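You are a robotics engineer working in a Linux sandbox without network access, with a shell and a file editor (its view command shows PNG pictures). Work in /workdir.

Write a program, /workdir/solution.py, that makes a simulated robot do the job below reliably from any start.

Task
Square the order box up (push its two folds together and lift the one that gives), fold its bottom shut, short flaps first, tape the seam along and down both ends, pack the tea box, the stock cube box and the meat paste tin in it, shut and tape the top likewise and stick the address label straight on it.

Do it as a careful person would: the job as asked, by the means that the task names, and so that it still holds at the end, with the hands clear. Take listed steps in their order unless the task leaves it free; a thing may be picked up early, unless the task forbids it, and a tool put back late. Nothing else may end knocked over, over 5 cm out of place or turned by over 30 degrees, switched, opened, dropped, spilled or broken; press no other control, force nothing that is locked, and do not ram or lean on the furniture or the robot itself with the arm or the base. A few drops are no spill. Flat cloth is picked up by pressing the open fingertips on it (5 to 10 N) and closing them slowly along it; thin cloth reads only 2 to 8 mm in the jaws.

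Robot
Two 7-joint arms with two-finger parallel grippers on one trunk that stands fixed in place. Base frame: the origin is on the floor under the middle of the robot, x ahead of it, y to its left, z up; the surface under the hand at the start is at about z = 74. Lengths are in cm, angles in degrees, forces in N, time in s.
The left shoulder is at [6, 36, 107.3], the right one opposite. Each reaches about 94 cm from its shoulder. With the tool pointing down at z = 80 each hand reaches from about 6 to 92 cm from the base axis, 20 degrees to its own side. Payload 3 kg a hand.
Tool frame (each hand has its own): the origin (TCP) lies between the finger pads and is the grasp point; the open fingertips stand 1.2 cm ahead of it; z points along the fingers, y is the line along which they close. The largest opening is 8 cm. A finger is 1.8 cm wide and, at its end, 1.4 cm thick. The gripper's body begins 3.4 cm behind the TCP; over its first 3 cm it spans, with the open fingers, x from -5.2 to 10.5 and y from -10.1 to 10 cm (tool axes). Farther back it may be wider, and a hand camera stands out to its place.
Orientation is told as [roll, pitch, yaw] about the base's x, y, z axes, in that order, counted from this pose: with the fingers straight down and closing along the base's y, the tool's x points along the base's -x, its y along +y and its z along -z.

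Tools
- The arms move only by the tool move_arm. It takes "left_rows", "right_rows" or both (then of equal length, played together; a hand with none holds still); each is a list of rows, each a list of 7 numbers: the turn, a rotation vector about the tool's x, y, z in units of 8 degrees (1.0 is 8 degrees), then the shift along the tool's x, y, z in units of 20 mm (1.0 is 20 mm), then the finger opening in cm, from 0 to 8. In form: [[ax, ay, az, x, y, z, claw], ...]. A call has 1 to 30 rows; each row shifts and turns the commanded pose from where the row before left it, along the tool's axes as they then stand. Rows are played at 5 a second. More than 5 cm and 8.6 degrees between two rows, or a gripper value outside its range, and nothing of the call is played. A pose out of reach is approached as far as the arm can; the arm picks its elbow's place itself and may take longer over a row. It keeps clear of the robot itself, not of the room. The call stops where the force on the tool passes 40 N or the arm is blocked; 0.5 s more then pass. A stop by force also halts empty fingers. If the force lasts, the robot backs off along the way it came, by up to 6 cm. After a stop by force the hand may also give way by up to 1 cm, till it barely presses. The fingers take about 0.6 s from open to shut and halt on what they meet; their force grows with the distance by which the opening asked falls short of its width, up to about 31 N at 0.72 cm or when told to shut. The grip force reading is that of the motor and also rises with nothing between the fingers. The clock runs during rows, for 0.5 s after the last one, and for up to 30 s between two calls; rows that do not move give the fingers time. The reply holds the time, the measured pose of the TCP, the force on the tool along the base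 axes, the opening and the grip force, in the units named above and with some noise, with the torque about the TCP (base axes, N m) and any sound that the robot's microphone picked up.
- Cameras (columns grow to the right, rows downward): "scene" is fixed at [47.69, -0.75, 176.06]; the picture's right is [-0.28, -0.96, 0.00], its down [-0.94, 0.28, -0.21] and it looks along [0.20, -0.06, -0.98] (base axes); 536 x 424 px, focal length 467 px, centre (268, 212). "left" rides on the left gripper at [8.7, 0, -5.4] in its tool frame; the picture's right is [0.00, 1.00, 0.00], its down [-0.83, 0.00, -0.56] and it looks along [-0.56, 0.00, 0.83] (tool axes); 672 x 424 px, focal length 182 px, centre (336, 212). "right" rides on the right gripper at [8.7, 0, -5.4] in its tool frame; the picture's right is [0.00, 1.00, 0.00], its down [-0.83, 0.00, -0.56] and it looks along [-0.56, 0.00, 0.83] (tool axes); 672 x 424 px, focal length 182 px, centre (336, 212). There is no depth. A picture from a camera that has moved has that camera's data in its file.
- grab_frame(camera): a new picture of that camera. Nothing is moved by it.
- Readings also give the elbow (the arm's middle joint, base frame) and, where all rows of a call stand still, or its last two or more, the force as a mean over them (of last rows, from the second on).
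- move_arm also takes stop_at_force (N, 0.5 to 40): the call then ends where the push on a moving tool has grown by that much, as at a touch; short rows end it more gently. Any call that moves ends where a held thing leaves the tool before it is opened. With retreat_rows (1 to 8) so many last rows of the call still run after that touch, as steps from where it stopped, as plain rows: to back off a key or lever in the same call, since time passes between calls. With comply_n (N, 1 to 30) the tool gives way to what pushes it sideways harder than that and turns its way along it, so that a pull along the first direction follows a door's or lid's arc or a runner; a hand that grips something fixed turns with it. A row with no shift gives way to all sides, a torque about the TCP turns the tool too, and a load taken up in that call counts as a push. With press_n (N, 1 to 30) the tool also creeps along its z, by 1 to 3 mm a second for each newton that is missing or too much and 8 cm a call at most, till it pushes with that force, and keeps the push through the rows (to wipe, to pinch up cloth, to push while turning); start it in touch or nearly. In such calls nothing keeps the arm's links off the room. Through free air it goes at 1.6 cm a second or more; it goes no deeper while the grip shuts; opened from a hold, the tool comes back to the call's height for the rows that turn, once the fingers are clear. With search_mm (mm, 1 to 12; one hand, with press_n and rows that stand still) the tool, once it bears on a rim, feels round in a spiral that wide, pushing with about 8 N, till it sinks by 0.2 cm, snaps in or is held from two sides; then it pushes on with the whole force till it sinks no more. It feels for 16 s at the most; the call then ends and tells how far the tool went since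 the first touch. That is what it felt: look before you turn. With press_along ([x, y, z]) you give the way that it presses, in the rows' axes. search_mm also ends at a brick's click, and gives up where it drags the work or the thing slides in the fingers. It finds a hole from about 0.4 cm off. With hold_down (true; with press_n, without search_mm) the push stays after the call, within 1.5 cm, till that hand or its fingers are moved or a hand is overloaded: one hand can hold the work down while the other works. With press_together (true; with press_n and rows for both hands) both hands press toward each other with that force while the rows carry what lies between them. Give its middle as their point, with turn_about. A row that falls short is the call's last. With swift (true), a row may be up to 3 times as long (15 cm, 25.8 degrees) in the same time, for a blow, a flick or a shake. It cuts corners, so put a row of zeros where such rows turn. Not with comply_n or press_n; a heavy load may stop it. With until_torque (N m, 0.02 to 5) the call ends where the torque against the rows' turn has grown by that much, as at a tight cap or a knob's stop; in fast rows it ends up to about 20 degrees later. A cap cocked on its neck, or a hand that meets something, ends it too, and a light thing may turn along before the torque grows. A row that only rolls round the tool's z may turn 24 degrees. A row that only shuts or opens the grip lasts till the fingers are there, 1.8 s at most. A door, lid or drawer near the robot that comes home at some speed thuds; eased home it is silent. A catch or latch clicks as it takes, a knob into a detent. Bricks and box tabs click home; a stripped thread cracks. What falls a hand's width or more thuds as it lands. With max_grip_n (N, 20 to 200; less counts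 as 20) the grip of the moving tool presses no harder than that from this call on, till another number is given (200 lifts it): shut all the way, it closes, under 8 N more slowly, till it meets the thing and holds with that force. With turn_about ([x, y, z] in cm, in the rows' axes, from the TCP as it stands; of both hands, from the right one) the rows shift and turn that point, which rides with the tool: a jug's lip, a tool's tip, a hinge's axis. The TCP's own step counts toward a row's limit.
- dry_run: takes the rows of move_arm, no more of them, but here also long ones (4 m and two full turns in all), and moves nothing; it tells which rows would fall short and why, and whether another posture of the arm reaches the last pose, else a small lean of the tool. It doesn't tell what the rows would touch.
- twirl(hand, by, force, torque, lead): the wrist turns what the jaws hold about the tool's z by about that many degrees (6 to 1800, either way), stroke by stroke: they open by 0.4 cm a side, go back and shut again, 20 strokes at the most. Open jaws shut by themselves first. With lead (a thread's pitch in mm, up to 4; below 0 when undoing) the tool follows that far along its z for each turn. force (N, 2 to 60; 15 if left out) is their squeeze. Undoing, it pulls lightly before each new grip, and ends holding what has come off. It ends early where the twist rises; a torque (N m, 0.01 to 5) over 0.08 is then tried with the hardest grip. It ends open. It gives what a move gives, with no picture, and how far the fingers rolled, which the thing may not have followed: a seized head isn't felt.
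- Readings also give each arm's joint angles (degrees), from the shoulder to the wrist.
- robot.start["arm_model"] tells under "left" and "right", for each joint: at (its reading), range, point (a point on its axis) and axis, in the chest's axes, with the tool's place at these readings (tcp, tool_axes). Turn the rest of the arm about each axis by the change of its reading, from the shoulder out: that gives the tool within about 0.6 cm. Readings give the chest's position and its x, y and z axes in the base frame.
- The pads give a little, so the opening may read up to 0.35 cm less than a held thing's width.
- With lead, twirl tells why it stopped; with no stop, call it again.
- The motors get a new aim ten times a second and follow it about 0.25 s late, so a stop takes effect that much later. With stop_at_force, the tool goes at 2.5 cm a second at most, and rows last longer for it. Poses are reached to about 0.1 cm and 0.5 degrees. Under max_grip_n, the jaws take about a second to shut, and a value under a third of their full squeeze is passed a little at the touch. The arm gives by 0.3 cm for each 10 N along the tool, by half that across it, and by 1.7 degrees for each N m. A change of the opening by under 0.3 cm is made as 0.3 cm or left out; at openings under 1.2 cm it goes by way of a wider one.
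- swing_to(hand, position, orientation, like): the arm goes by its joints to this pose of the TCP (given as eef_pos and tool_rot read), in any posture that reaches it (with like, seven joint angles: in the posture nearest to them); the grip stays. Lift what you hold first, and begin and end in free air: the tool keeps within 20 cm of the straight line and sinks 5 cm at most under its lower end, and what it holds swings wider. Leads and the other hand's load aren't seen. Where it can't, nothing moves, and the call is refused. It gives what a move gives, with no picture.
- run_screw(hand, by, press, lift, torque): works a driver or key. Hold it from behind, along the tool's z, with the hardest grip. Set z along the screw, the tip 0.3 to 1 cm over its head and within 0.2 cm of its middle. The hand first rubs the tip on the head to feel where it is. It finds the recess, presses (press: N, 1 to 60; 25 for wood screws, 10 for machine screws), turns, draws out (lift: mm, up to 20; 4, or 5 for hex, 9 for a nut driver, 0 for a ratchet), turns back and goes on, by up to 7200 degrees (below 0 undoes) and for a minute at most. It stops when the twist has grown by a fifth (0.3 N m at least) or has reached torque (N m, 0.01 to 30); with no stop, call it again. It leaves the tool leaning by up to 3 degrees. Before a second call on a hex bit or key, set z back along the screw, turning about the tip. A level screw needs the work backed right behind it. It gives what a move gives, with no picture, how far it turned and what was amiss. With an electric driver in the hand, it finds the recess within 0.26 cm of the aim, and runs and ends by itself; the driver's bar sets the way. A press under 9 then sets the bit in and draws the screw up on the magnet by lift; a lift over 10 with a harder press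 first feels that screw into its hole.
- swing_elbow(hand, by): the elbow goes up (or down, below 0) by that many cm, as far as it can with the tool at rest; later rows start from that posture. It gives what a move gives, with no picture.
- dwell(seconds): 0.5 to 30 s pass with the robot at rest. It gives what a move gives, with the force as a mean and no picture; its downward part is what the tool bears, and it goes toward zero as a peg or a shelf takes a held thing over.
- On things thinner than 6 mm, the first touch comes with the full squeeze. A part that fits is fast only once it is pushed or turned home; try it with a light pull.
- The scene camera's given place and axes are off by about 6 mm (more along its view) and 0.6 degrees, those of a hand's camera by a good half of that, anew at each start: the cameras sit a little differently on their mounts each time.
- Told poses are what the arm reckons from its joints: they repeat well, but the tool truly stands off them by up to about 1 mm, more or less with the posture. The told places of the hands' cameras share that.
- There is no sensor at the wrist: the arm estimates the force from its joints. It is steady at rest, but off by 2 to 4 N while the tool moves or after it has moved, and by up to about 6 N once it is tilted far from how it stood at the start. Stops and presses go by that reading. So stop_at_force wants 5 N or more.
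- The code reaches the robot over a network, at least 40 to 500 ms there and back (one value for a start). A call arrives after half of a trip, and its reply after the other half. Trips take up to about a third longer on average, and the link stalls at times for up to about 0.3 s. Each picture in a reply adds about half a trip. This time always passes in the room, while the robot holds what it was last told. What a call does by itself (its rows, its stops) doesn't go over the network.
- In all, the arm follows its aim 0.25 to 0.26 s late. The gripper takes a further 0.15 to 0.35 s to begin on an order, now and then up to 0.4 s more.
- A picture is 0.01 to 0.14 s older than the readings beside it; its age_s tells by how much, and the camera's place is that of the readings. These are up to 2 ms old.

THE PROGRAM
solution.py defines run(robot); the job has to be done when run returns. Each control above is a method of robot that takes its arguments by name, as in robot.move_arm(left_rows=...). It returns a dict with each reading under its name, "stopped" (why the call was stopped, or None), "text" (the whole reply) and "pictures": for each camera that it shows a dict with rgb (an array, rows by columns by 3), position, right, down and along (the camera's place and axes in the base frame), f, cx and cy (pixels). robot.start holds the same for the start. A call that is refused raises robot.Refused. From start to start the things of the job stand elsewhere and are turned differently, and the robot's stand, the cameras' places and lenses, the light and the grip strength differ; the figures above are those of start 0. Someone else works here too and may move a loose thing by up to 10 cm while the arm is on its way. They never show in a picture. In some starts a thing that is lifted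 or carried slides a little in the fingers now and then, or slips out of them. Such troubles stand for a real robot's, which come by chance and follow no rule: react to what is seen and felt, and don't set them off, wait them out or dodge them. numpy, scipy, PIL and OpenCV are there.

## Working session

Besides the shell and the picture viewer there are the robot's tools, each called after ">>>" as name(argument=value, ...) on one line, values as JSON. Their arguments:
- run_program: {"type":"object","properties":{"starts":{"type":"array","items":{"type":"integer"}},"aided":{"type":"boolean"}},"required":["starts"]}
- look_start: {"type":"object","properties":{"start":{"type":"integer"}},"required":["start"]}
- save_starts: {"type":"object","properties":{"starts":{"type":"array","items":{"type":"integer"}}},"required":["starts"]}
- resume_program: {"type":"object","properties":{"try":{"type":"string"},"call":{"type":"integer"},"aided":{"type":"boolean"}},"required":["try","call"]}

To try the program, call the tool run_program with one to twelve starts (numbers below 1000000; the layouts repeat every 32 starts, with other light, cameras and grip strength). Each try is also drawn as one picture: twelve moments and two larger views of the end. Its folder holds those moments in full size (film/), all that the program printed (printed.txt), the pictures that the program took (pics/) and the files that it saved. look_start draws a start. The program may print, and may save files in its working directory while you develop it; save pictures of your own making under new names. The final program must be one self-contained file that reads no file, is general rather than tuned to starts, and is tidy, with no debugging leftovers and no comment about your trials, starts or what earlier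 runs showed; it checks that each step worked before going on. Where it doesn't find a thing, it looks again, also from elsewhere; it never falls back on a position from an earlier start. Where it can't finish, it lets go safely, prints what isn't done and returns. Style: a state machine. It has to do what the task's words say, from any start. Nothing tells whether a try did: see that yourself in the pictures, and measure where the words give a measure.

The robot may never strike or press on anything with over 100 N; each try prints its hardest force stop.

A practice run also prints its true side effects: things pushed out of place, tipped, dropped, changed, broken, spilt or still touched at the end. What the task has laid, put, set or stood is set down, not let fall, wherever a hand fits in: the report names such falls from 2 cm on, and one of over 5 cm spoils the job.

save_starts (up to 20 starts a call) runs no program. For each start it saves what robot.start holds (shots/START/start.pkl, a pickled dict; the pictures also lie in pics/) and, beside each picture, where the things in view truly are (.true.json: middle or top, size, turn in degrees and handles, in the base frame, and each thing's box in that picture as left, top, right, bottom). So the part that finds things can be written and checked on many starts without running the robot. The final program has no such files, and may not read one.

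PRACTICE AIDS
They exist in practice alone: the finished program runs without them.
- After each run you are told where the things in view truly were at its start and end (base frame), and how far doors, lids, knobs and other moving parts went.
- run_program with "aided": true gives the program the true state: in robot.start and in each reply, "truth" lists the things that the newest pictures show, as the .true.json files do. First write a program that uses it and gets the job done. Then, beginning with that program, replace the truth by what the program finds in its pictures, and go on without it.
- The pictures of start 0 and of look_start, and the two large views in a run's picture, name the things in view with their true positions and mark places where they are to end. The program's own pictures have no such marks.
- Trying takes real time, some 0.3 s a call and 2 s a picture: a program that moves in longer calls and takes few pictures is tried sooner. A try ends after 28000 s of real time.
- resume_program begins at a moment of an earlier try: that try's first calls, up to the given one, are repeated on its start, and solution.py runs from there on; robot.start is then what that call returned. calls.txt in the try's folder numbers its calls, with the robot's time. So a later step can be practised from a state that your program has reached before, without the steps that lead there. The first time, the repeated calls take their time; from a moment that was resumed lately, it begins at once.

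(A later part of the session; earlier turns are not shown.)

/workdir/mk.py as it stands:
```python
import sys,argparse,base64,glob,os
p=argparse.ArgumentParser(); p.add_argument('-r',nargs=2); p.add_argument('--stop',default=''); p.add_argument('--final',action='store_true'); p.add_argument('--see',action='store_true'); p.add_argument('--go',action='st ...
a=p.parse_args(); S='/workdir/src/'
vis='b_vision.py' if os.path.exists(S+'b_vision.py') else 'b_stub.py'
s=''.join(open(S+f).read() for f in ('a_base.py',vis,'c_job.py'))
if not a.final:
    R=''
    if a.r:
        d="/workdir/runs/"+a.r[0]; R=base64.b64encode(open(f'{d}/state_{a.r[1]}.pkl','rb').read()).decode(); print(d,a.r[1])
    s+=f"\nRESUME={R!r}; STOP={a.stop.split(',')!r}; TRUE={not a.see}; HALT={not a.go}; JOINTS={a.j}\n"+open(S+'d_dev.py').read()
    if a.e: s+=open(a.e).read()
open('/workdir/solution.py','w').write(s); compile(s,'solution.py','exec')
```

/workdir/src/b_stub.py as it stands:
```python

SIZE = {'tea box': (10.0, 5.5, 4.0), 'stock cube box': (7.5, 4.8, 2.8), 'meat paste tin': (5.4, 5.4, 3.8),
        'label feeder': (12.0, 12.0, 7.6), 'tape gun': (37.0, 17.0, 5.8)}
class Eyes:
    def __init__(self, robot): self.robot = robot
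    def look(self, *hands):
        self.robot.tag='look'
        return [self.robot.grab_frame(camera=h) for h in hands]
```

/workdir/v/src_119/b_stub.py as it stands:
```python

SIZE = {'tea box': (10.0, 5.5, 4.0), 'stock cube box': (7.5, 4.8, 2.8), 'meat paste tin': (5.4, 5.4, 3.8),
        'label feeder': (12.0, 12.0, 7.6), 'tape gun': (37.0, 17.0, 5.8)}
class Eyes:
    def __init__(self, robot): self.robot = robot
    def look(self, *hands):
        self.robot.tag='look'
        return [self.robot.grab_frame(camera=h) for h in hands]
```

>>> resume_program(try="121_start14", call=124, aided=true)

```text
start 14: the program ran to its end; ended at 545 s after 170 calls; force stops 0; side effects: none; picture: runs/128_start14/film.png
truly, at the start (base frame, cm): tea box middle [66.2, 33.4, 76.0], turned -123.0 degrees; order box inside top [61.7, 13.2, 82.8], turned -92.0 degrees; stock cube box middle [80.0, -21.9, 75.4], turned 24.0 degrees; meat paste tin middle [68.7, -22.9, 75.9], turned -109.0 degrees; address label middle [78.6, 35.0, 81.5], turned -98.0 degrees; order box left bottom flap middle [57.3, 16.8, 74.9], turned to 0.0 degrees (shut 90.0, open 0.0); order box left wall middle [66.3, 16.6, 74.9], turned to 2.0 degrees (shut 90.0, open 0.0); order box front bottom flap middle [56.8, 13.3, 74.2], turned to 0.0 degrees (shut 90.0, open 0.0); order box left top flap middle [75.3, 16.3, 74.9], turned to 0.0 degrees (shut 90.0, open 0.0); label feeder middle [81.1, 34.7, 77.7], turned -98.0 degrees; order box right bottom flap middle [56.6, -7.2, 74.5], turned to -0.0 degrees (shut 90.0, open 0.0); order box back bottom flap middle [56.3, -3.7, 75.2], turned to 0.0 degrees (shut 90.0, open 0.0); order box front top flap middle [75.6, 12.8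, 74.2], turned to 0.0 degrees (shut 90.0, open 0.0); order box right wall middle [65.6, -7.5, 74.5], turned to 2.0 degrees (shut 90.0, open 0.0); order box back wall middle [65.7, -3.9, 75.2], turned to 178.0 degrees (shut 90.0, open 0.0); order box right top flap middle [74.6, -7.7, 74.5], turned to -0.0 degrees (shut 90.0, open 0.0)
truly, at the end (base frame, cm): order box middle [60.9, -8.6, 87.6], turned -7.0 degrees; tea box middle [66.2, 33.6, 76.0], turned -123.0 degrees; order box inside top [61.9, 0.0, 92.1], turned -7.0 degrees; stock cube box middle [80.0, -21.9, 75.4], turned 24.0 degrees; meat paste tin middle [68.7, -22.9, 75.9], turned -109.0 degrees; address label middle [78.6, 35.0, 81.5], turned -98.0 degrees; order box front bottom flap middle [61.4, -4.3, 92.7], turned to 90.3 degrees (shut 90.0, open 0.0); order box left bottom flap middle [54.4, 0.7, 92.1], turned to 93.0 degrees (shut 90.0, open 0.0); order box back bottom flap middle [63.1, 4.3, 92.7], turned to 90.3 degrees (shut 90.0, open 0.0); order box back wall middle [63.6, 8.6, 87.6], turned to 92.3 degrees (shut 90.0, open 0.0); order box left wall middle [50.1, 1.4, 87.6], turned to 87.7 degrees (shut 90.0, open 0.0); order box right bottom flap middle [70.1, -0.8, 92.3], turned to 90.8 degrees (shut 90.0, open 0.0); order box front top flap middle [60.9, -8.7, 78.3], turned to -0.9 degrees (shut 90.0, open 0.0); order box left top flap middle [50.1, 1.4, 78.6], turned to -0.0 degrees (shut 90.0, open 0.0); order box back top flap middle [63.5, 8.2, 78.3], turned to 4.4 degrees (shut 90.0, open 0.0); order box right wall middle [74.3, -1.4, 87.6], turned to 87.7 degrees (shut 90.0, open 0.0)
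truly, parts that move: order box left bottom flap turns from 90 (shut) to 0 (open) degrees: 0 at the start, 0 to 94.9 on the way, 93 at the end; order box left wall turns from 90 (shut) to 0 (open) degrees: 2 at the start, 2 to 87.7 on the way, 87.7 at the end; order box front bottom flap turns from 90 (shut) to 0 (open) degrees: 0 at the start, 0 to 90.4 on the way, 90.3 at the end; order box left top flap turns from 90 (shut) to 0 (open) degrees: 0 at the start, 0 to 0 on the way, -0 at the end; order box right bottom flap turns from 90 (shut) to 0 (open) degrees: -0 at the start, -0 to 94.7 on the way, 90.8 at the end; order box back bottom flap turns from 90 (shut) to 0 (open) degrees: 0 at the start, 0 to 90.4 on the way, 90.3 at the end; order box front top flap turns from 90 (shut) to 0 (open) degrees: 0 at the start, -3.8 to 1.6 on the way, -0.9 at the end; order box right wall turns from 90 (shut) to 0 (open) degrees: 2 at the start, 2 to 87.7 on the way, 87.7 at the end
tape: the tape gun did not lie where the right hand could take it
tape: the tape gun did not lie where the right hand could take it
tape: the tape gun did not lie where the right hand could take it
tape: the box had to be slid back to its place
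```

View /workdir/v/a.png

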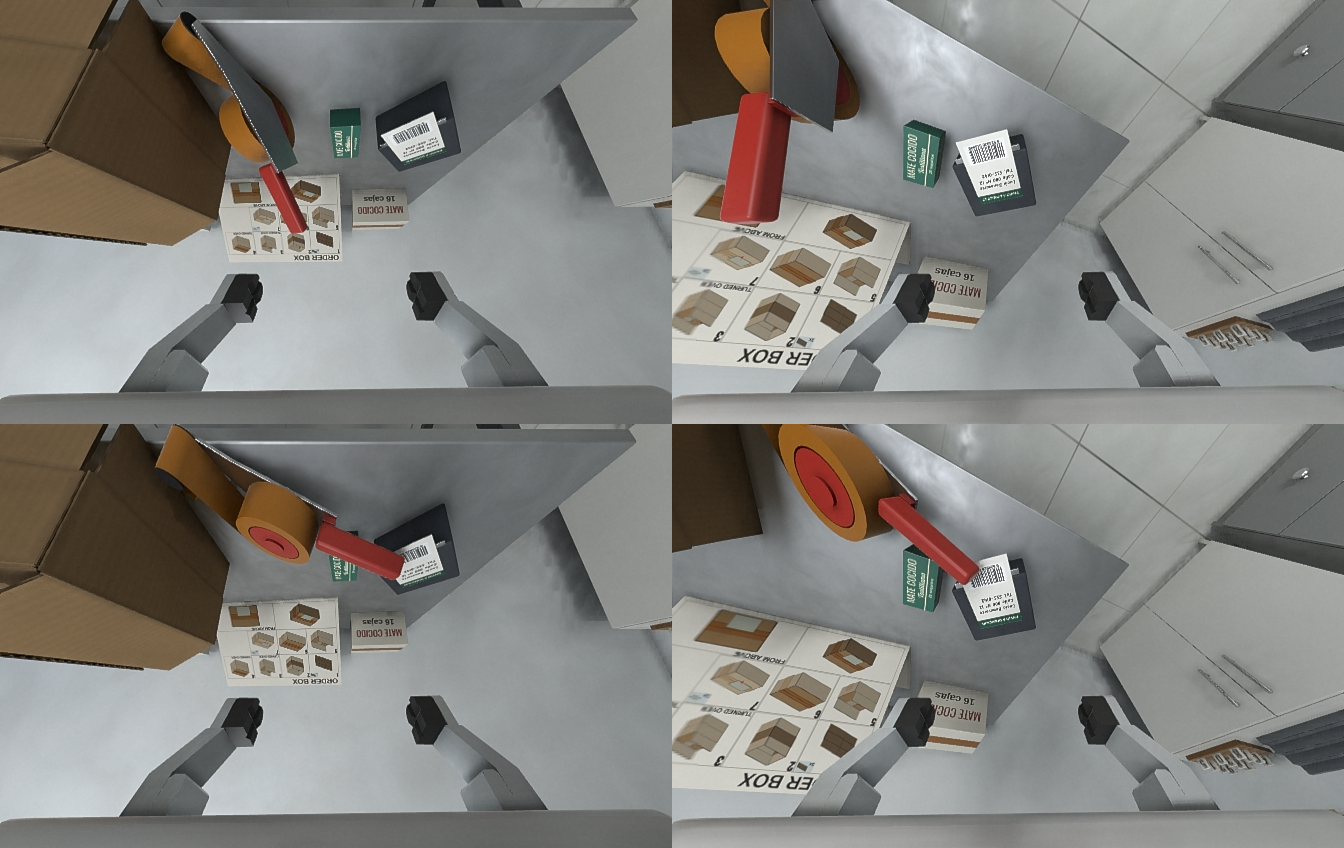

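```bash
cd /workdir; rm -rf v/src_128; cp -r src v/src_128; python mk.py --go --see -j
```

```text
(no output)
```

>>> run_program(starts=[236,237,238,239,240,241,242,243,244,245,246,247], aided=true)

```text
start 236: the program ran to its end; ended at 818 s after 473 calls; force stops 0; side effects: none; picture: runs/129_start236/film.png
truly, at the start (base frame, cm): order box middle [55.8, -12.3, 74.2], turned -85.0 degrees; tea box middle [55.0, 9.8, 76.0], turned -171.0 degrees; order box inside top [51.3, -12.7, 82.8], turned -85.0 degrees; stock cube box middle [65.1, -46.3, 75.4], turned 30.0 degrees; meat paste tin middle [55.2, -46.4, 75.9], turned -16.0 degrees; address label middle [60.6, 22.6, 81.5], turned -80.0 degrees; order box back bottom flap middle [47.8, -30.0, 75.2], turned to 0.0 degrees (shut 90.0, open 0.0); order box back wall middle [57.2, -29.2, 75.2], turned to 178.0 degrees (shut 90.0, open 0.0); order box front bottom flap middle [46.4, -13.1, 74.2], turned to 0.0 degrees (shut 90.0, open 0.0); order box left bottom flap middle [46.5, -9.5, 74.9], turned to 0.0 degrees (shut 90.0, open 0.0); order box back top flap middle [66.5, -28.5, 75.2], turned to 0.0 degrees (shut 90.0, open 0.0); order box left wall middle [55.5, -8.8, 74.9], turned to 2.0 degrees (shut 90.0, open 0.0); order box front top flap middle [65.1, -11.5, 74.2], turned to 0.0 degrees (shut 90.0, open 0.0); order box left top flap middle [64.5, -8.1, 74.9], turned to 0.0 degrees (shut 90.0, open 0.0); label feeder middle [63.2, 23.1, 77.7], turned -80.0 degrees
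truly, at the end (base frame, cm): order box middle [60.4, -16.6, 79.2], turned 167.0 degrees; address label middle [63.5, -4.0, 84.5], turned -104.0 degrees; order box front top flap middle [61.3, -12.4, 84.3], turned to 90.2 degrees (shut 90.0, open 0.0); order box right top flap middle [54.4, -6.2, 83.9], turned to 90.2 degrees (shut 90.0, open 0.0); order box back top flap middle [62.7, -3.8, 84.3], turned to 90.3 degrees (shut 90.0, open 0.0); order box right wall middle [50.1, -5.4, 79.2], turned to 87.8 degrees (shut 90.0, open 0.0); label feeder middle [63.2, 23.1, 77.7], turned -80.0 degrees; order box back wall middle [63.6, 0.4, 79.2], turned to 92.2 degrees (shut 90.0, open 0.0); order box left top flap middle [69.6, -10.0, 83.6], turned to 93.7 degrees (shut 90.0, open 0.0)
truly, parts that move: order box back bottom flap turns from 90 (shut) to 0 (open) degrees: 0 at the start, 0 to 90.4 on the way, 90 at the end; order box back wall turns from 90 (shut) to 0 (open) degrees: 178 at the start, 47.1 to 178 on the way, 92.2 at the end; order box front bottom flap turns from 90 (shut) to 0 (open) degrees: 0 at the start, -0.5 to 90.4 on the way, 90 at the end; order box left bottom flap turns from 90 (shut) to 0 (open) degrees: 0 at the start, 0 to 157.2 on the way, 89.7 at the end; order box back top flap turns from 90 (shut) to 0 (open) degrees: 0 at the start, 0 to 90.3 on the way, 90.3 at the end; order box left wall turns from 90 (shut) to 0 (open) degrees: 2 at the start, 2 to 132.9 on the way, 87.8 at the end; order box front top flap turns from 90 (shut) to 0 (open) degrees: 0 at the start, -1.1 to 90.4 on the way, 90.2 at the end; order box left top flap turns from 90 (shut) to 0 (open) degrees: 0 at the start, 0 to 163.5 on the way, 93.7 at the end
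The order is packed, taped and labelled.

start 237: the program ran to its end; ended at 852 s after 461 calls; force stops 0; side effects: none; picture: runs/129_start237/film.png
truly, at the start (base frame, cm): order box middle [68.5, 9.5, 74.2], turned -90.0 degrees; tea box middle [55.4, 42.9, 76.0], turned -164.0 degrees; order box inside top [64.0, 9.5, 82.8], turned -90.0 degrees; stock cube box middle [80.5, -24.0, 75.4], turned -77.0 degrees; meat paste tin middle [59.5, -27.5, 75.9], turned -90.0 degrees; address label middle [74.5, 38.0, 81.5], turned -90.0 degrees; order box back bottom flap middle [59.1, -7.5, 75.2], turned to 0.0 degrees (shut 90.0, open 0.0); order box back wall middle [68.5, -7.5, 75.2], turned to 178.0 degrees (shut 90.0, open 0.0); order box left bottom flap middle [59.5, 13.0, 74.9], turned to 0.0 degrees (shut 90.0, open 0.0); order box front bottom flap middle [59.1, 9.5, 74.2], turned to 0.0 degrees (shut 90.0, open 0.0); order box back top flap middle [77.9, -7.5, 75.2], turned to 0.0 degrees (shut 90.0, open 0.0); order box left wall middle [68.5, 13.0, 74.9], turned to 2.0 degrees (shut 90.0, open 0.0)
truly, at the end (base frame, cm): order box middle [60.8, -16.7, 79.2], turned 167.0 degrees; address label middle [64.1, -3.7, 84.5], turned -104.0 degrees; order box front top flap middle [61.7, -12.5, 84.3], turned to 90.1 degrees (shut 90.0, open 0.0); order box right top flap middle [54.9, -6.4, 83.9], turned to 90.0 degrees (shut 90.0, open 0.0); order box back top flap middle [63.3, -3.9, 84.3], turned to 90.2 degrees (shut 90.0, open 0.0); order box right wall middle [50.7, -5.5, 79.2], turned to 88.7 degrees (shut 90.0, open 0.0); order box back wall middle [64.3, 0.3, 79.2], turned to 91.3 degrees (shut 90.0, open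 0.0); order box left top flap middle [70.2, -10.1, 83.3], turned to 98.1 degrees (shut 90.0, open 0.0)
truly, parts that move: order box back bottom flap turns from 90 (shut) to 0 (open) degrees: 0 at the start, 0 to 90.4 on the way, 90 at the end; order box back wall turns from 90 (shut) to 0 (open) degrees: 178 at the start, 47.4 to 178 on the way, 91.3 at the end; order box left bottom flap turns from 90 (shut) to 0 (open) degrees: 0 at the start, 0 to 158.2 on the way, 89.7 at the end; order box front bottom flap turns from 90 (shut) to 0 (open) degrees: 0 at the start, -0.2 to 90.4 on the way, 90 at the end; order box back top flap turns from 90 (shut) to 0 (open) degrees: 0 at the start, -0.1 to 90.3 on the way, 90.2 at the end; order box left wall turns from 90 (shut) to 0 (open) degrees: 2 at the start, 2 to 132.6 on the way, 88.7 at the end; order box left top flap turns from 90 (shut) to 0 (open) degrees: 0 at the start, 0 to 170.6 on the way, 98.1 at the end; order box front top flap turns from 90 (shut) to 0 (open) degrees: 0 at the start, -0.9 to 90.3 on the way, 90.1 at the end
The order is packed, taped and labelled.

start 238: the program ran to its end; ended at 1745 s after 709 calls; force stops 1, the hardest at 40 N; side effects: none; picture: runs/129_start238/film.png
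truly, at the start (base frame, cm): tea box middle [66.2, 33.4, 76.0], turned -123.0 degrees; order box inside top [61.7, 13.2, 82.8], turned -92.0 degrees; stock cube box middle [80.0, -21.9, 75.4], turned 24.0 degrees; meat paste tin middle [68.7, -22.9, 75.9], turned -109.0 degrees; address label middle [78.6, 35.0, 81.5], turned -98.0 degrees; order box back bottom flap middle [56.3, -3.7, 75.2], turned to 0.0 degrees (shut 90.0, open 0.0); order box right bottom flap middle [56.6, -7.2, 74.5], turned to -0.0 degrees (shut 90.0, open 0.0); order box left bottom flap middle [57.3, 16.8, 74.9], turned to 0.0 degrees (shut 90.0, open 0.0); order box back wall middle [65.7, -3.9, 75.2], turned to 178.0 degrees (shut 90.0, open 0.0); order box right wall middle [65.6, -7.5, 74.5], turned to 2.0 degrees (shut 90.0, open 0.0); order box left wall middle [66.3, 16.6, 74.9], turned to 2.0 degrees (shut 90.0, open 0.0); order box front bottom flap middle [56.8, 13.3, 74.2], turned to 0.0 degrees (shut 90.0, open 0.0); label feeder middle [81.1, 34.7, 77.7], turned -98.0 degrees; order box right top flap middle [74.6, -7.7, 74.5], turned to -0.0 degrees (shut 90.0, open 0.0); order box back top flap middle [75.1, -4.2, 75.2], turned to 0.0 degrees (shut 90.0, open 0.0); order box left top flap middle [75.3, 16.3, 74.9], turned to 0.0 degrees (shut 90.0, open 0.0)
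truly, at the end (base frame, cm): order box middle [60.0, -16.6, 79.2], turned 167.0 degrees; address label middle [63.4, -4.0, 84.5], turned -102.0 degrees; order box front top flap middle [61.0, -12.4, 84.3], turned to 90.0 degrees (shut 90.0, open 0.0); order box right top flap middle [54.1, -6.3, 83.9], turned to 89.9 degrees (shut 90.0, open 0.0); order box back top flap middle [62.5, -3.8, 84.3], turned to 90.2 degrees (shut 90.0, open 0.0); order box right wall middle [49.9, -5.4, 79.2], turned to 88.8 degrees (shut 90.0, open 0.0); order box back wall middle [63.5, 0.4, 79.2], turned to 91.2 degrees (shut 90.0, open 0.0); order box left top flap middle [69.5, -9.9, 83.1], turned to 101.5 degrees (shut 90.0, open 0.0)
truly, parts that move: order box back bottom flap turns from 90 (shut) to 0 (open) degrees: 0 at the start, 0 to 90.5 on the way, 90 at the end; order box right bottom flap turns from 90 (shut) to 0 (open) degrees: -0 at the start, -0 to 159.6 on the way, 89.7 at the end; order box left bottom flap turns from 90 (shut) to 0 (open) degrees: 0 at the start, 0 to 165 on the way, 89.7 at the end; order box back wall turns from 90 (shut) to 0 (open) degrees: 178 at the start, 48.7 to 178 on the way, 91.2 at the end; order box right wall turns from 90 (shut) to 0 (open) degrees: 2 at the start, 2 to 131.3 on the way, 88.8 at the end; order box left wall turns from 90 (shut) to 0 (open) degrees: 2 at the start, 2 to 131.3 on the way, 88.8 at the end; order box front bottom flap turns from 90 (shut) to 0 (open) degrees: 0 at the start, 0 to 90.5 on the way, 90 at the end; order box right top flap turns from 90 (shut) to 0 (open) degrees: -0 at the start, -0 to 137.4 on the way, 89.9 at the end
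tidy_gun: the tape gun did not lie where the right hand could take it
tidy_gun: the tape gun did not lie where the right hand could take it
tidy_gun: the tape gun did not lie where the right hand could take it
The order is packed, taped and labelled.

start 239: the program ran to its end; ended at 1139 s after 560 calls; force stops 0; side effects: none; picture: runs/129_start239/film.png
truly, at the start (base frame, cm): tea box middle [89.2, 20.9, 76.0], turned -167.0 degrees; order box inside top [69.0, 4.5, 82.8], turned -90.0 degrees; stock cube box middle [84.7, -28.7, 75.4], turned -149.0 degrees; meat paste tin middle [73.6, -31.4, 75.9], turned -178.0 degrees; address label middle [79.5, 33.0, 81.5], turned -90.0 degrees; chalk box middle [64.5, -86.0, 75.2], turned 10.0 degrees; order box left bottom flap middle [64.5, 8.0, 74.9], turned to 0.0 degrees (shut 90.0, open 0.0); soap box middle [64.0, -96.5, 75.5], turned -12.0 degrees; order box front bottom flap middle [64.1, 4.5, 74.2], turned to 0.0 degrees (shut 90.0, open 0.0); order box left wall middle [73.5, 8.0, 74.9], turned to 2.0 degrees (shut 90.0, open 0.0); label feeder middle [82.1, 33.0, 77.7], turned -90.0 degrees
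truly, at the end (base frame, cm): order box middle [60.2, -16.5, 79.2], turned 167.0 degrees; address label middle [63.4, -4.2, 84.5], turned -103.0 degrees; order box right top flap middle [54.3, -6.0, 83.8], turned to 91.1 degrees (shut 90.0, open 0.0); order box front top flap middle [61.2, -12.3, 84.3], turned to 90.2 degrees (shut 90.0, open 0.0); order box back top flap middle [62.7, -3.7, 84.3], turned to 90.3 degrees (shut 90.0, open 0.0); order box right wall middle [50.1, -5.2, 79.2], turned to 87.8 degrees (shut 90.0, open 0.0); order box back wall middle [63.7, 0.5, 79.2], turned to 92.2 degrees (shut 90.0, open 0.0); order box left top flap middle [69.6, -10.0, 83.6], turned to 94.7 degrees (shut 90.0, open 0.0)
truly, parts that move: order box left bottom flap turns from 90 (shut) to 0 (open) degrees: 0 at the start, 0 to 154.3 on the way, 89.7 at the end; order box front bottom flap turns from 90 (shut) to 0 (open) degrees: 0 at the start, 0 to 90.4 on the way, 90 at the end; order box left wall turns from 90 (shut) to 0 (open) degrees: 2 at the start, 2 to 132.9 on the way, 87.8 at the end; order box right bottom flap turns from 90 (shut) to 0 (open) degrees: -0 at the start, -0 to 165.5 on the way, 89.9 at the end; order box back bottom flap turns from 90 (shut) to 0 (open) degrees: 0 at the start, 0 to 90.4 on the way, 90 at the end; order box right wall turns from 90 (shut) to 0 (open) degrees: 2 at the start, 2 to 132.9 on the way, 87.8 at the end; order box back wall turns from 90 (shut) to 0 (open) degrees: 178 at the start, 47.1 to 178 on the way, 92.2 at the end; order box left top flap turns from 90 (shut) to 0 (open) degrees: 0 at the start, 0 to 162.1 on the way, 94.7 at the end
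pack: the stock cube box is not where it was
pack: the stock cube box is not where it was
The order is packed, taped and labelled.

start 240: the program ran to its end; ended at 927 s after 514 calls; force stops 0; side effects: none; picture: runs/129_start240/film.png
truly, at the start (base frame, cm): order box middle [70.5, -13.4, 74.2], turned -75.0 degrees; tea box middle [56.9, 13.1, 76.0], turned 18.0 degrees; order box inside top [66.2, -14.6, 82.8], turned -75.0 degrees; stock cube box middle [50.0, -26.9, 75.4], turned -180.0 degrees; meat paste tin middle [51.2, -36.1, 75.9], turned -25.0 degrees; address label middle [80.0, 16.4, 81.5], turned -90.0 degrees; order box left bottom flap middle [60.9, -12.3, 74.9], turned to 0.0 degrees (shut 90.0, open 0.0); order box back bottom flap middle [65.8, -32.3, 75.2], turned to 0.0 degrees (shut 90.0, open 0.0); order box right bottom flap middle [67.0, -35.6, 74.5], turned to -0.0 degrees (shut 90.0, open 0.0); order box front bottom flap middle [61.4, -15.8, 74.2], turned to 0.0 degrees (shut 90.0, open 0.0); order box left wall middle [69.6, -10.0, 74.9], turned to 2.0 degrees (shut 90.0, open 0.0); order box back wall middle [74.8, -29.9, 75.2], turned to 178.0 degrees (shut 90.0, open 0.0); order box right wall middle [75.7, -33.3, 74.5], turned to 2.0 degrees (shut 90.0, open 0.0); order box left top flap middle [78.3, -7.8, 74.9], turned to 0.0 degrees (shut 90.0, open 0.0); label feeder middle [82.6, 16.4, 77.7], turned -90.0 degrees; order box front top flap middle [79.6, -11.1, 74.2], turned to 0.0 degrees (shut 90.0, open 0.0)
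truly, at the end (base frame, cm): order box middle [61.3, -18.0, 79.2], turned 169.0 degrees; address label middle [64.2, -5.1, 84.5], turned -102.0 degrees; order box right top flap middle [55.0, -7.7, 83.9], turned to 90.0 degrees (shut 90.0, open 0.0); order box front top flap middle [62.1, -13.8, 84.3], turned to 90.1 degrees (shut 90.0, open 0.0); order box back top flap middle [63.2, -5.1, 84.3], turned to 90.2 degrees (shut 90.0, open 0.0); order box right wall middle [50.7, -7.0, 79.2], turned to 87.7 degrees (shut 90.0, open 0.0); order box back wall middle [64.0, -0.8, 79.2], turned to 92.3 degrees (shut 90.0, open 0.0); order box left top flap middle [70.4, -11.1, 83.6], turned to 94.2 degrees (shut 90.0, open 0.0)
truly, parts that move: order box left bottom flap turns from 90 (shut) to 0 (open) degrees: 0 at the start, 0 to 151.6 on the way, 89.7 at the end; order box back bottom flap turns from 90 (shut) to 0 (open) degrees: 0 at the start, -1.5 to 90.4 on the way, 90 at the end; order box right bottom flap turns from 90 (shut) to 0 (open) degrees: -0 at the start, -0 to 167.6 on the way, 89.7 at the end; order box front bottom flap turns from 90 (shut) to 0 (open) degrees: 0 at the start, -1.5 to 90.4 on the way, 90 at the end; order box left wall turns from 90 (shut) to 0 (open) degrees: 2 at the start, 2 to 132.5 on the way, 87.7 at the end; order box back wall turns from 90 (shut) to 0 (open) degrees: 178 at the start, 47.5 to 178 on the way, 92.3 at the end; order box right wall turns from 90 (shut) to 0 (open) degrees: 2 at the start, 2 to 132.5 on the way, 87.7 at the end; order box left top flap turns from 90 (shut) to 0 (open) degrees: 0 at the start, 0 to 163.8 on the way, 94.2 at the end
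tape: the tape gun has slid down in the jaws
tape: the box had to be slid back to its place
The order is packed, taped and labelled.

start 241: the program ran to its end; ended at 802 s after 459 calls; force stops 0; side effects: none; picture: runs/129_start241/film.png
truly, at the start (base frame, cm): order box middle [61.9, -13.7, 74.2], turned -94.0 degrees; tea box middle [59.7, 13.9, 76.0], turned -125.0 degrees; order box inside top [57.4, -13.4, 82.8], turned -94.0 degrees; stock cube box middle [63.9, -46.6, 75.4], turned 10.0 degrees; meat paste tin middle [81.0, -43.0, 75.9], turned 9.0 degrees; address label middle [78.4, 15.5, 81.5], turned -109.0 degrees; order box back bottom flap middle [51.4, -30.0, 75.2], turned to 0.0 degrees (shut 90.0, open 0.0); order box back wall middle [60.8, -30.6, 75.2], turned to 178.0 degrees (shut 90.0, open 0.0); label feeder middle [80.9, 14.6, 77.7], turned -109.0 degrees; order box back top flap middle [70.1, -31.2, 75.2], turned to 0.0 degrees (shut 90.0, open 0.0); order box front bottom flap middle [52.5, -13.0, 74.2], turned to 0.0 degrees (shut 90.0, open 0.0); order box left wall middle [62.1, -10.2, 74.9], turned to 2.0 degrees (shut 90.0, open 0.0); order box left bottom flap middle [53.2, -9.6, 74.9], turned to 0.0 degrees (shut 90.0, open 0.0); order box left top flap middle [71.1, -10.8, 74.9], turned to 0.0 degrees (shut 90.0, open 0.0); red tape gun middle [64.4, -64.8, 76.9], turned 17.0 degrees; order box front top flap middle [71.3, -14.3, 74.2], turned to 0.0 degrees (shut 90.0, open 0.0)
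truly, at the end (base frame, cm): order box middle [60.4, -18.3, 79.2], turned 168.0 degrees; address label middle [63.5, -5.7, 84.5], turned -103.0 degrees; order box front top flap middle [61.3, -14.1, 84.3], turned to 90.1 degrees (shut 90.0, open 0.0); order box right top flap middle [54.3, -8.0, 83.8], turned to 91.1 degrees (shut 90.0, open 0.0); order box back top flap middle [62.5, -5.5, 84.3], turned to 90.3 degrees (shut 90.0, open 0.0); order box right wall middle [50.0, -7.2, 79.2], turned to 87.8 degrees (shut 90.0, open 0.0); order box back wall middle [63.4, -1.2, 79.2], turned to 92.2 degrees (shut 90.0, open 0.0); order box left top flap middle [69.6, -11.6, 83.7], turned to 92.9 degrees (shut 90.0, open 0.0)
truly, parts that move: order box back bottom flap turns from 90 (shut) to 0 (open) degrees: 0 at the start, 0 to 90.3 on the way, 90 at the end; order box back wall turns from 90 (shut) to 0 (open) degrees: 178 at the start, 47.1 to 178 on the way, 92.2 at the end; order box back top flap turns from 90 (shut) to 0 (open) degrees: 0 at the start, 0 to 90.3 on the way, 90.3 at the end; order box front bottom flap turns from 90 (shut) to 0 (open) degrees: 0 at the start, 0 to 90.4 on the way, 90 at the end; order box left wall turns from 90 (shut) to 0 (open) degrees: 2 at the start, 2 to 132.9 on the way, 87.8 at the end; order box left bottom flap turns from 90 (shut) to 0 (open) degrees: 0 at the start, 0 to 154.5 on the way, 89.7 at the end; order box left top flap turns from 90 (shut) to 0 (open) degrees: 0 at the start, 0 to 161.9 on the way, 92.9 at the end; order box front top flap turns from 90 (shut) to 0 (open) degrees: 0 at the start, -0.5 to 90.3 on the way, 90.1 at the end
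The order is packed, taped and labelled.

start 242: the program ran to its end; ended at 923 s after 528 calls; force stops 0; side effects: none; picture: runs/129_start242/film.png
truly, at the start (base frame, cm): tea box middle [66.0, 17.2, 76.0], turned 7.0 degrees; order box inside top [62.8, -2.7, 82.8], turned -85.0 degrees; stock cube box middle [79.9, -35.3, 75.4], turned -53.0 degrees; meat paste tin middle [66.6, -34.3, 75.9], turned 91.0 degrees; address label middle [88.0, 28.7, 81.5], turned -122.0 degrees; order box back bottom flap middle [59.5, -20.1, 75.2], turned to 0.0 degrees (shut 90.0, open 0.0); order box right bottom flap middle [60.2, -23.5, 74.5], turned to -0.0 degrees (shut 90.0, open 0.0); order box back wall middle [68.8, -19.2, 75.2], turned to 178.0 degrees (shut 90.0, open 0.0); order box left wall middle [67.0, 1.2, 74.9], turned to 2.0 degrees (shut 90.0, open 0.0); order box left bottom flap middle [58.0, 0.4, 74.9], turned to 0.0 degrees (shut 90.0, open 0.0); order box left top flap middle [75.9, 2.0, 74.9], turned to 0.0 degrees (shut 90.0, open 0.0); order box front bottom flap middle [57.9, -3.1, 74.2], turned to 0.0 degrees (shut 90.0, open 0.0); order box back top flap middle [78.1, -18.4, 75.2], turned to 0.0 degrees (shut 90.0, open 0.0); order box front top flap middle [76.6, -1.5, 74.2], turned to 0.0 degrees (shut 90.0, open 0.0); label feeder middle [90.2, 27.4, 77.7], turned -122.0 degrees
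truly, at the end (base frame, cm): order box middle [59.9, -15.1, 79.2], turned 177.0 degrees; address label middle [61.1, -2.2, 84.6], turned -92.0 degrees; order box back top flap middle [60.2, -2.0, 84.3], turned to 90.2 degrees (shut 90.0, open 0.0); order box front top flap middle [60.1, -10.8, 84.3], turned to 90.1 degrees (shut 90.0, open 0.0); order box right top flap middle [52.3, -6.0, 83.9], turned to 90.0 degrees (shut 90.0, open 0.0); order box back wall middle [60.4, 2.3, 79.2], turned to 91.2 degrees (shut 90.0, open 0.0); order box right wall middle [47.9, -5.8, 79.2], turned to 88.8 degrees (shut 90.0, open 0.0)
truly, parts that move: order box back bottom flap turns from 90 (shut) to 0 (open) degrees: 0 at the start, 0 to 90.4 on the way, 90 at the end; order box right bottom flap turns from 90 (shut) to 0 (open) degrees: -0 at the start, -0 to 163.7 on the way, 89.7 at the end; order box back wall turns from 90 (shut) to 0 (open) degrees: 178 at the start, 47 to 178 on the way, 91.2 at the end; order box left wall turns from 90 (shut) to 0 (open) degrees: 2 at the start, 2 to 133 on the way, 88.8 at the end; order box left bottom flap turns from 90 (shut) to 0 (open) degrees: 0 at the start, 0 to 156.5 on the way, 89.7 at the end; order box left top flap turns from 90 (shut) to 0 (open) degrees: 0 at the start, 0 to 171.9 on the way, 97.8 at the end; order box front bottom flap turns from 90 (shut) to 0 (open) degrees: 0 at the start, 0 to 90.3 on the way, 90 at the end; order box back top flap turns from 90 (shut) to 0 (open) degrees: 0 at the start, 0 to 90.3 on the way, 90.2 at the end
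pack: the stock cube box slipped from the jaws
tape: the tape gun has slid down in the jaws
tape: the box had to be slid back to its place
The order is packed, taped and labelled.

start 243: the program ran to its end; ended at 837 s after 472 calls; force stops 0; side effects: none; picture: runs/129_start243/film.png
truly, at the start (base frame, cm): order box middle [73.5, -0.5, 74.2], turned -90.0 degrees; tea box middle [65.8, 32.0, 76.0], turned -16.0 degrees; order box inside top [69.0, -0.5, 82.8], turned -90.0 degrees; stock cube box middle [78.8, -35.5, 75.4], turned 12.0 degrees; meat paste tin middle [66.6, -35.4, 75.9], turned -43.0 degrees; address label middle [79.5, 28.0, 81.5], turned -90.0 degrees; order box right bottom flap middle [64.5, -21.0, 74.5], turned to -0.0 degrees (shut 90.0, open 0.0); order box back bottom flap middle [64.1, -17.5, 75.2], turned to 0.0 degrees (shut 90.0, open 0.0); label feeder middle [82.1, 28.0, 77.7], turned -90.0 degrees; order box left bottom flap middle [64.5, 3.0, 74.9], turned to 0.0 degrees (shut 90.0, open 0.0); order box left wall middle [73.5, 3.0, 74.9], turned to 2.0 degrees (shut 90.0, open 0.0); order box right wall middle [73.5, -21.1, 74.5], turned to 2.0 degrees (shut 90.0, open 0.0); order box back wall middle [73.5, -17.5, 75.2], turned to 178.0 degrees (shut 90.0, open 0.0); order box front bottom flap middle [64.1, -0.5, 74.2], turned to 0.0 degrees (shut 90.0, open 0.0); order box left top flap middle [82.5, 3.0, 74.9], turned to 0.0 degrees (shut 90.0, open 0.0); order box right top flap middle [82.5, -21.0, 74.5], turned to -0.0 degrees (shut 90.0, open 0.0)
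truly, at the end (base frame, cm): order box middle [60.8, -16.7, 79.2], turned 167.0 degrees; address label middle [63.9, -4.0, 84.5], turned -104.0 degrees; order box right top flap middle [54.7, -6.3, 83.9], turned to 90.2 degrees (shut 90.0, open 0.0); order box front top flap middle [61.7, -12.5, 84.3], turned to 90.1 degrees (shut 90.0, open 0.0); order box back top flap middle [63.0, -3.9, 84.3], turned to 90.2 degrees (shut 90.0, open 0.0); order box right wall middle [50.5, -5.5, 79.2], turned to 87.8 degrees (shut 90.0, open 0.0); order box back wall middle [63.9, 0.4, 79.2], turned to 92.2 degrees (shut 90.0, open 0.0); order box left top flap middle [70.0, -10.0, 83.7], turned to 92.8 degrees (shut 90.0, open 0.0)
truly, parts that move: order box right bottom flap turns from 90 (shut) to 0 (open) degrees: -0 at the start, -0 to 168.6 on the way, 89.7 at the end; order box back bottom flap turns from 90 (shut) to 0 (open) degrees: 0 at the start, -0.9 to 90.5 on the way, 90 at the end; order box left bottom flap turns from 90 (shut) to 0 (open) degrees: 0 at the start, 0 to 156.2 on the way, 89.7 at the end; order box left wall turns from 90 (shut) to 0 (open) degrees: 2 at the start, 2 to 132.1 on the way, 87.8 at the end; order box right wall turns from 90 (shut) to 0 (open) degrees: 2 at the start, 2 to 132.1 on the way, 87.8 at the end; order box back wall turns from 90 (shut) to 0 (open) degrees: 178 at the start, 47.9 to 178 on the way, 92.2 at the end; order box front bottom flap turns from 90 (shut) to 0 (open) degrees: 0 at the start, -0.9 to 90.4 on the way, 90 at the end; order box left top flap turns from 90 (shut) to 0 (open) degrees: 0 at the start, 0 to 161.4 on the way, 92.8 at the end
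The order is packed, taped and labelled.

start 244: the program ran to its end; ended at 872 s after 448 calls; force stops 0; side effects: none; picture: runs/129_start244/film.png
truly, at the start (base frame, cm): order box middle [66.1, -11.3, 74.2], turned -80.0 degrees; tea box middle [58.2, 12.9, 76.0], turned 69.0 degrees; order box inside top [61.7, -12.1, 82.8], turned -80.0 degrees; stock cube box middle [57.3, -46.6, 75.4], turned -10.0 degrees; meat paste tin middle [49.4, -31.1, 75.9], turned 5.0 degrees; address label middle [77.6, 18.9, 81.5], turned -105.0 degrees; order box back bottom flap middle [59.7, -29.7, 75.2], turned to 0.0 degrees (shut 90.0, open 0.0); label feeder middle [80.1, 18.3, 77.7], turned -105.0 degrees; order box front bottom flap middle [56.8, -12.9, 74.2], turned to 0.0 degrees (shut 90.0, open 0.0); order box left wall middle [65.5, -7.9, 74.9], turned to 2.0 degrees (shut 90.0, open 0.0); order box left bottom flap middle [56.6, -9.4, 74.9], turned to 0.0 degrees (shut 90.0, open 0.0); order box back wall middle [69.0, -28.1, 75.2], turned to 178.0 degrees (shut 90.0, open 0.0); order box left top flap middle [74.4, -6.4, 74.9], turned to 0.0 degrees (shut 90.0, open 0.0); order box front top flap middle [75.3, -9.8, 74.2], turned to 0.0 degrees (shut 90.0, open 0.0)
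truly, at the end (base frame, cm): order box middle [60.8, -17.0, 79.2], turned 167.0 degrees; address label middle [64.0, -4.1, 84.5], turned -103.0 degrees; order box front top flap middle [61.8, -12.8, 84.3], turned to 90.1 degrees (shut 90.0, open 0.0); order box right top flap middle [54.7, -6.6, 83.9], turned to 90.6 degrees (shut 90.0, open 0.0); order box back top flap middle [63.0, -4.2, 84.3], turned to 90.3 degrees (shut 90.0, open 0.0); order box right wall middle [50.5, -5.8, 79.2], turned to 87.7 degrees (shut 90.0, open 0.0); order box back wall middle [64.0, 0.0, 79.2], turned to 92.3 degrees (shut 90.0, open 0.0); order box left top flap middle [70.0, -10.4, 83.6], turned to 94.2 degrees (shut 90.0, open 0.0)
truly, parts that move: order box back bottom flap turns from 90 (shut) to 0 (open) degrees: 0 at the start, -1.5 to 90.3 on the way, 90 at the end; order box front bottom flap turns from 90 (shut) to 0 (open) degrees: 0 at the start, -1.5 to 90.4 on the way, 90 at the end; order box left wall turns from 90 (shut) to 0 (open) degrees: 2 at the start, 2 to 132.5 on the way, 87.7 at the end; order box left bottom flap turns from 90 (shut) to 0 (open) degrees: 0 at the start, 0 to 165.5 on the way, 89.7 at the end; order box back wall turns from 90 (shut) to 0 (open) degrees: 178 at the start, 47.5 to 178 on the way, 92.3 at the end; order box left top flap turns from 90 (shut) to 0 (open) degrees: 0 at the start, 0 to 161.9 on the way, 94.2 at the end; order box front top flap turns from 90 (shut) to 0 (open) degrees: 0 at the start, -1.1 to 90.3 on the way, 90.1 at the end; order box back top flap turns from 90 (shut) to 0 (open) degrees: 0 at the start, 0 to 90.3 on the way, 90.3 at the end
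The order is packed, taped and labelled.

start 245: the program ran to its end; ended at 878 s after 451 calls; force stops 0; side effects: none; picture: runs/129_start245/film.png
truly, at the start (base frame, cm): order box middle [68.5, 4.5, 74.2], turned -90.0 degrees; tea box middle [59.8, 36.5, 76.0], turned -26.0 degrees; order box inside top [64.0, 4.5, 82.8], turned -90.0 degrees; stock cube box middle [64.4, -29.2, 75.4], turned 14.0 degrees; meat paste tin middle [53.5, -30.8, 75.9], turned 51.0 degrees; address label middle [74.5, 33.0, 81.5], turned -90.0 degrees; order box back bottom flap middle [59.1, -12.5, 75.2], turned to 0.0 degrees (shut 90.0, open 0.0); order box back wall middle [68.5, -12.5, 75.2], turned to 178.0 degrees (shut 90.0, open 0.0); order box left bottom flap middle [59.5, 8.0, 74.9], turned to 0.0 degrees (shut 90.0, open 0.0); order box back top flap middle [77.9, -12.5, 75.2], turned to 0.0 degrees (shut 90.0, open 0.0); order box front bottom flap middle [59.1, 4.5, 74.2], turned to 0.0 degrees (shut 90.0, open 0.0); order box left wall middle [68.5, 8.0, 74.9], turned to 2.0 degrees (shut 90.0, open 0.0); order box front top flap middle [77.9, 4.5, 74.2], turned to 0.0 degrees (shut 90.0, open 0.0); order box left top flap middle [77.5, 8.0, 74.9], turned to 0.0 degrees (shut 90.0, open 0.0); label feeder middle [77.1, 33.0, 77.7], turned -90.0 degrees; red tape gun middle [71.9, -45.1, 76.9], turned 10.0 degrees
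truly, at the end (base frame, cm): order box middle [59.4, -15.9, 79.2], turned 169.0 degrees; address label middle [62.0, -3.2, 84.5], turned -101.0 degrees; order box right top flap middle [52.9, -5.7, 83.9], turned to 90.3 degrees (shut 90.0, open 0.0); order box front top flap middle [60.2, -11.6, 84.3], turned to 90.2 degrees (shut 90.0, open 0.0); order box back top flap middle [61.1, -3.0, 84.3], turned to 90.3 degrees (shut 90.0, open 0.0); order box back wall middle [61.9, 1.3, 79.2], turned to 92.2 degrees (shut 90.0, open 0.0); order box right wall middle [48.7, -5.1, 79.2], turned to 87.8 degrees (shut 90.0, open 0.0); order box left top flap middle [68.4, -8.9, 83.7], turned to 92.8 degrees (shut 90.0, open 0.0)
truly, parts that move: order box back bottom flap turns from 90 (shut) to 0 (open) degrees: 0 at the start, 0 to 90.4 on the way, 90 at the end; order box back wall turns from 90 (shut) to 0 (open) degrees: 178 at the start, 47.6 to 178 on the way, 92.2 at the end; order box left bottom flap turns from 90 (shut) to 0 (open) degrees: 0 at the start, 0 to 158.1 on the way, 89.7 at the end; order box back top flap turns from 90 (shut) to 0 (open) degrees: 0 at the start, -0.3 to 90.3 on the way, 90.3 at the end; order box front bottom flap turns from 90 (shut) to 0 (open) degrees: 0 at the start, 0 to 90.3 on the way, 90 at the end; order box left wall turns from 90 (shut) to 0 (open) degrees: 2 at the start, 2 to 132.4 on the way, 87.8 at the end; order box front top flap turns from 90 (shut) to 0 (open) degrees: 0 at the start, -0.8 to 90.3 on the way, 90.2 at the end; order box left top flap turns from 90 (shut) to 0 (open) degrees: 0 at the start, 0 to 159.6 on the way, 92.8 at the end
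The order is packed, taped and labelled.

start 246: the program ran to its end; ended at 1554 s after 774 calls; force stops 0; side effects: none; picture: runs/129_start246/film.png
truly, at the start (base frame, cm): tea box middle [77.6, 18.7, 76.0], turned -174.0 degrees; order box inside top [60.5, -1.0, 82.8], turned -84.0 degrees; stock cube box middle [62.9, -37.6, 75.4], turned 0.0 degrees; meat paste tin middle [79.0, -36.0, 75.9], turned 77.0 degrees; address label middle [66.9, 31.7, 81.5], turned -61.0 degrees; order box back bottom flap middle [57.4, -18.4, 75.2], turned to 0.0 degrees (shut 90.0, open 0.0); order box back wall middle [66.8, -17.3, 75.2], turned to 178.0 degrees (shut 90.0, open 0.0); label feeder middle [69.2, 32.9, 77.7], turned -61.0 degrees; order box back top flap middle [76.1, -16.3, 75.2], turned to 0.0 degrees (shut 90.0, open 0.0); order box front bottom flap middle [55.6, -1.5, 74.2], turned to 0.0 degrees (shut 90.0, open 0.0); order box left wall middle [64.5, 3.0, 74.9], turned to 2.0 degrees (shut 90.0, open 0.0); order box left bottom flap middle [55.6, 2.0, 74.9], turned to 0.0 degrees (shut 90.0, open 0.0); order box left top flap middle [73.4, 4.0, 74.9], turned to 0.0 degrees (shut 90.0, open 0.0); order box front top flap middle [74.2, 0.6, 74.2], turned to 0.0 degrees (shut 90.0, open 0.0); red tape gun middle [68.1, -52.8, 76.9], turned 19.0 degrees; order box leaflet middle [93.8, -9.7, 87.3], turned -91.0 degrees
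truly, at the end (base frame, cm): order box middle [61.5, -16.4, 79.2], turned 167.0 degrees; address label middle [64.6, -3.6, 84.5], turned -103.0 degrees; order box right top flap middle [55.4, -6.0, 83.9], turned to 90.0 degrees (shut 90.0, open 0.0); order box front top flap middle [62.4, -12.2, 84.3], turned to 90.1 degrees (shut 90.0, open 0.0); order box back top flap middle [63.7, -3.5, 84.3], turned to 90.2 degrees (shut 90.0, open 0.0); order box right wall middle [51.2, -5.2, 79.2], turned to 87.8 degrees (shut 90.0, open 0.0); order box back wall middle [64.7, 0.7, 79.2], turned to 92.2 degrees (shut 90.0, open 0.0); order box left top flap middle [70.7, -9.8, 83.8], turned to 91.4 degrees (shut 90.0, open 0.0); label feeder middle [69.2, 32.9, 77.7], turned -61.0 degrees
truly, parts that move: order box back bottom flap turns from 90 (shut) to 0 (open) degrees: 0 at the start, 0 to 90.4 on the way, 90 at the end; order box back wall turns from 90 (shut) to 0 (open) degrees: 178 at the start, 48 to 178 on the way, 92.2 at the end; order box back top flap turns from 90 (shut) to 0 (open) degrees: 0 at the start, 0 to 90.3 on the way, 90.2 at the end; order box front bottom flap turns from 90 (shut) to 0 (open) degrees: 0 at the start, 0 to 90.3 on the way, 90 at the end; order box left wall turns from 90 (shut) to 0 (open) degrees: 2 at the start, 2 to 132 on the way, 87.8 at the end; order box left bottom flap turns from 90 (shut) to 0 (open) degrees: 0 at the start, 0 to 158.3 on the way, 89.7 at the end; order box left top flap turns from 90 (shut) to 0 (open) degrees: 0 at the start, -0.1 to 157.8 on the way, 91.4 at the end; order box front top flap turns from 90 (shut) to 0 (open) degrees: 0 at the start, -0.9 to 90.3 on the way, 90.1 at the end
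tape: the tape gun slipped from the jaws
tape: the tape gun did not lie where the right hand could take it
tape: the tape gun did not lie where the right hand could take it
tape: the tape gun is not where it was
tape: the tape gun did not lie where the right hand could take it
tape: the tape gun did not lie where the right hand could take it
The order is packed, taped and labelled.

start 247: the program ran to its end; ended at 924 s after 526 calls; force stops 0; side effects: none; picture: runs/129_start247/film.png
truly, at the start (base frame, cm): order box middle [66.3, -11.2, 74.2], turned -83.0 degrees; tea box middle [52.8, 8.9, 76.0], turned -30.0 degrees; order box inside top [61.9, -11.7, 82.8], turned -83.0 degrees; stock cube box middle [72.9, -45.7, 75.4], turned -82.0 degrees; meat paste tin middle [58.6, -48.6, 75.9], turned 9.0 degrees; address label middle [73.1, 10.4, 81.5], turned -57.0 degrees; label feeder middle [75.3, 11.8, 77.7], turned -57.0 degrees; order box back bottom flap middle [59.0, -29.2, 75.2], turned to 0.0 degrees (shut 90.0, open 0.0); order box left wall middle [65.9, -7.7, 74.9], turned to 2.0 degrees (shut 90.0, open 0.0); order box left top flap middle [74.8, -6.6, 74.9], turned to 0.0 degrees (shut 90.0, open 0.0); order box left bottom flap middle [56.9, -8.8, 74.9], turned to 0.0 degrees (shut 90.0, open 0.0); order box front top flap middle [75.6, -10.0, 74.2], turned to 0.0 degrees (shut 90.0, open 0.0); order box front bottom flap middle [57.0, -12.3, 74.2], turned to 0.0 degrees (shut 90.0, open 0.0); order box back wall middle [68.4, -28.0, 75.2], turned to 178.0 degrees (shut 90.0, open 0.0); tea case middle [101.5, 22.0, 80.5], turned -86.0 degrees
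truly, at the end (base frame, cm): order box middle [62.5, -26.5, 79.2], turned 171.0 degrees; address label middle [64.9, -13.8, 84.5], turned -100.0 degrees; order box right top flap middle [55.8, -16.4, 83.9], turned to 90.1 degrees (shut 90.0, open 0.0); order box front top flap middle [63.2, -22.2, 84.3], turned to 90.1 degrees (shut 90.0, open 0.0); order box back top flap middle [63.9, -13.5, 84.3], turned to 90.3 degrees (shut 90.0, open 0.0); order box right wall middle [51.5, -15.9, 79.2], turned to 87.8 degrees (shut 90.0, open 0.0); order box back wall middle [64.6, -9.2, 79.2], turned to 92.2 degrees (shut 90.0, open 0.0); order box left top flap middle [71.3, -19.3, 83.6], turned to 94.8 degrees (shut 90.0, open 0.0); label feeder middle [75.3, 11.8, 77.7], turned -57.0 degrees
truly, parts that move: order box back bottom flap turns from 90 (shut) to 0 (open) degrees: 0 at the start, 0 to 90.5 on the way, 90 at the end; order box left wall turns from 90 (shut) to 0 (open) degrees: 2 at the start, 2 to 132.2 on the way, 87.8 at the end; order box left top flap turns from 90 (shut) to 0 (open) degrees: 0 at the start, 0 to 164.3 on the way, 94.8 at the end; order box left bottom flap turns from 90 (shut) to 0 (open) degrees: 0 at the start, 0 to 154 on the way, 89.7 at the end; order box front top flap turns from 90 (shut) to 0 (open) degrees: 0 at the start, -1 to 90.3 on the way, 90.1 at the end; order box front bottom flap turns from 90 (shut) to 0 (open) degrees: 0 at the start, -0.1 to 90.4 on the way, 90 at the end; order box back wall turns from 90 (shut) to 0 (open) degrees: 178 at the start, 47.8 to 178 on the way, 92.2 at the end; order box back top flap turns from 90 (shut) to 0 (open) degrees: 0 at the start, 0 to 90.3 on the way, 90.3 at the end
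pack: the jaws missed the tea box
tape: the tape gun slipped from the jaws
The order is packed, taped and labelled.
```

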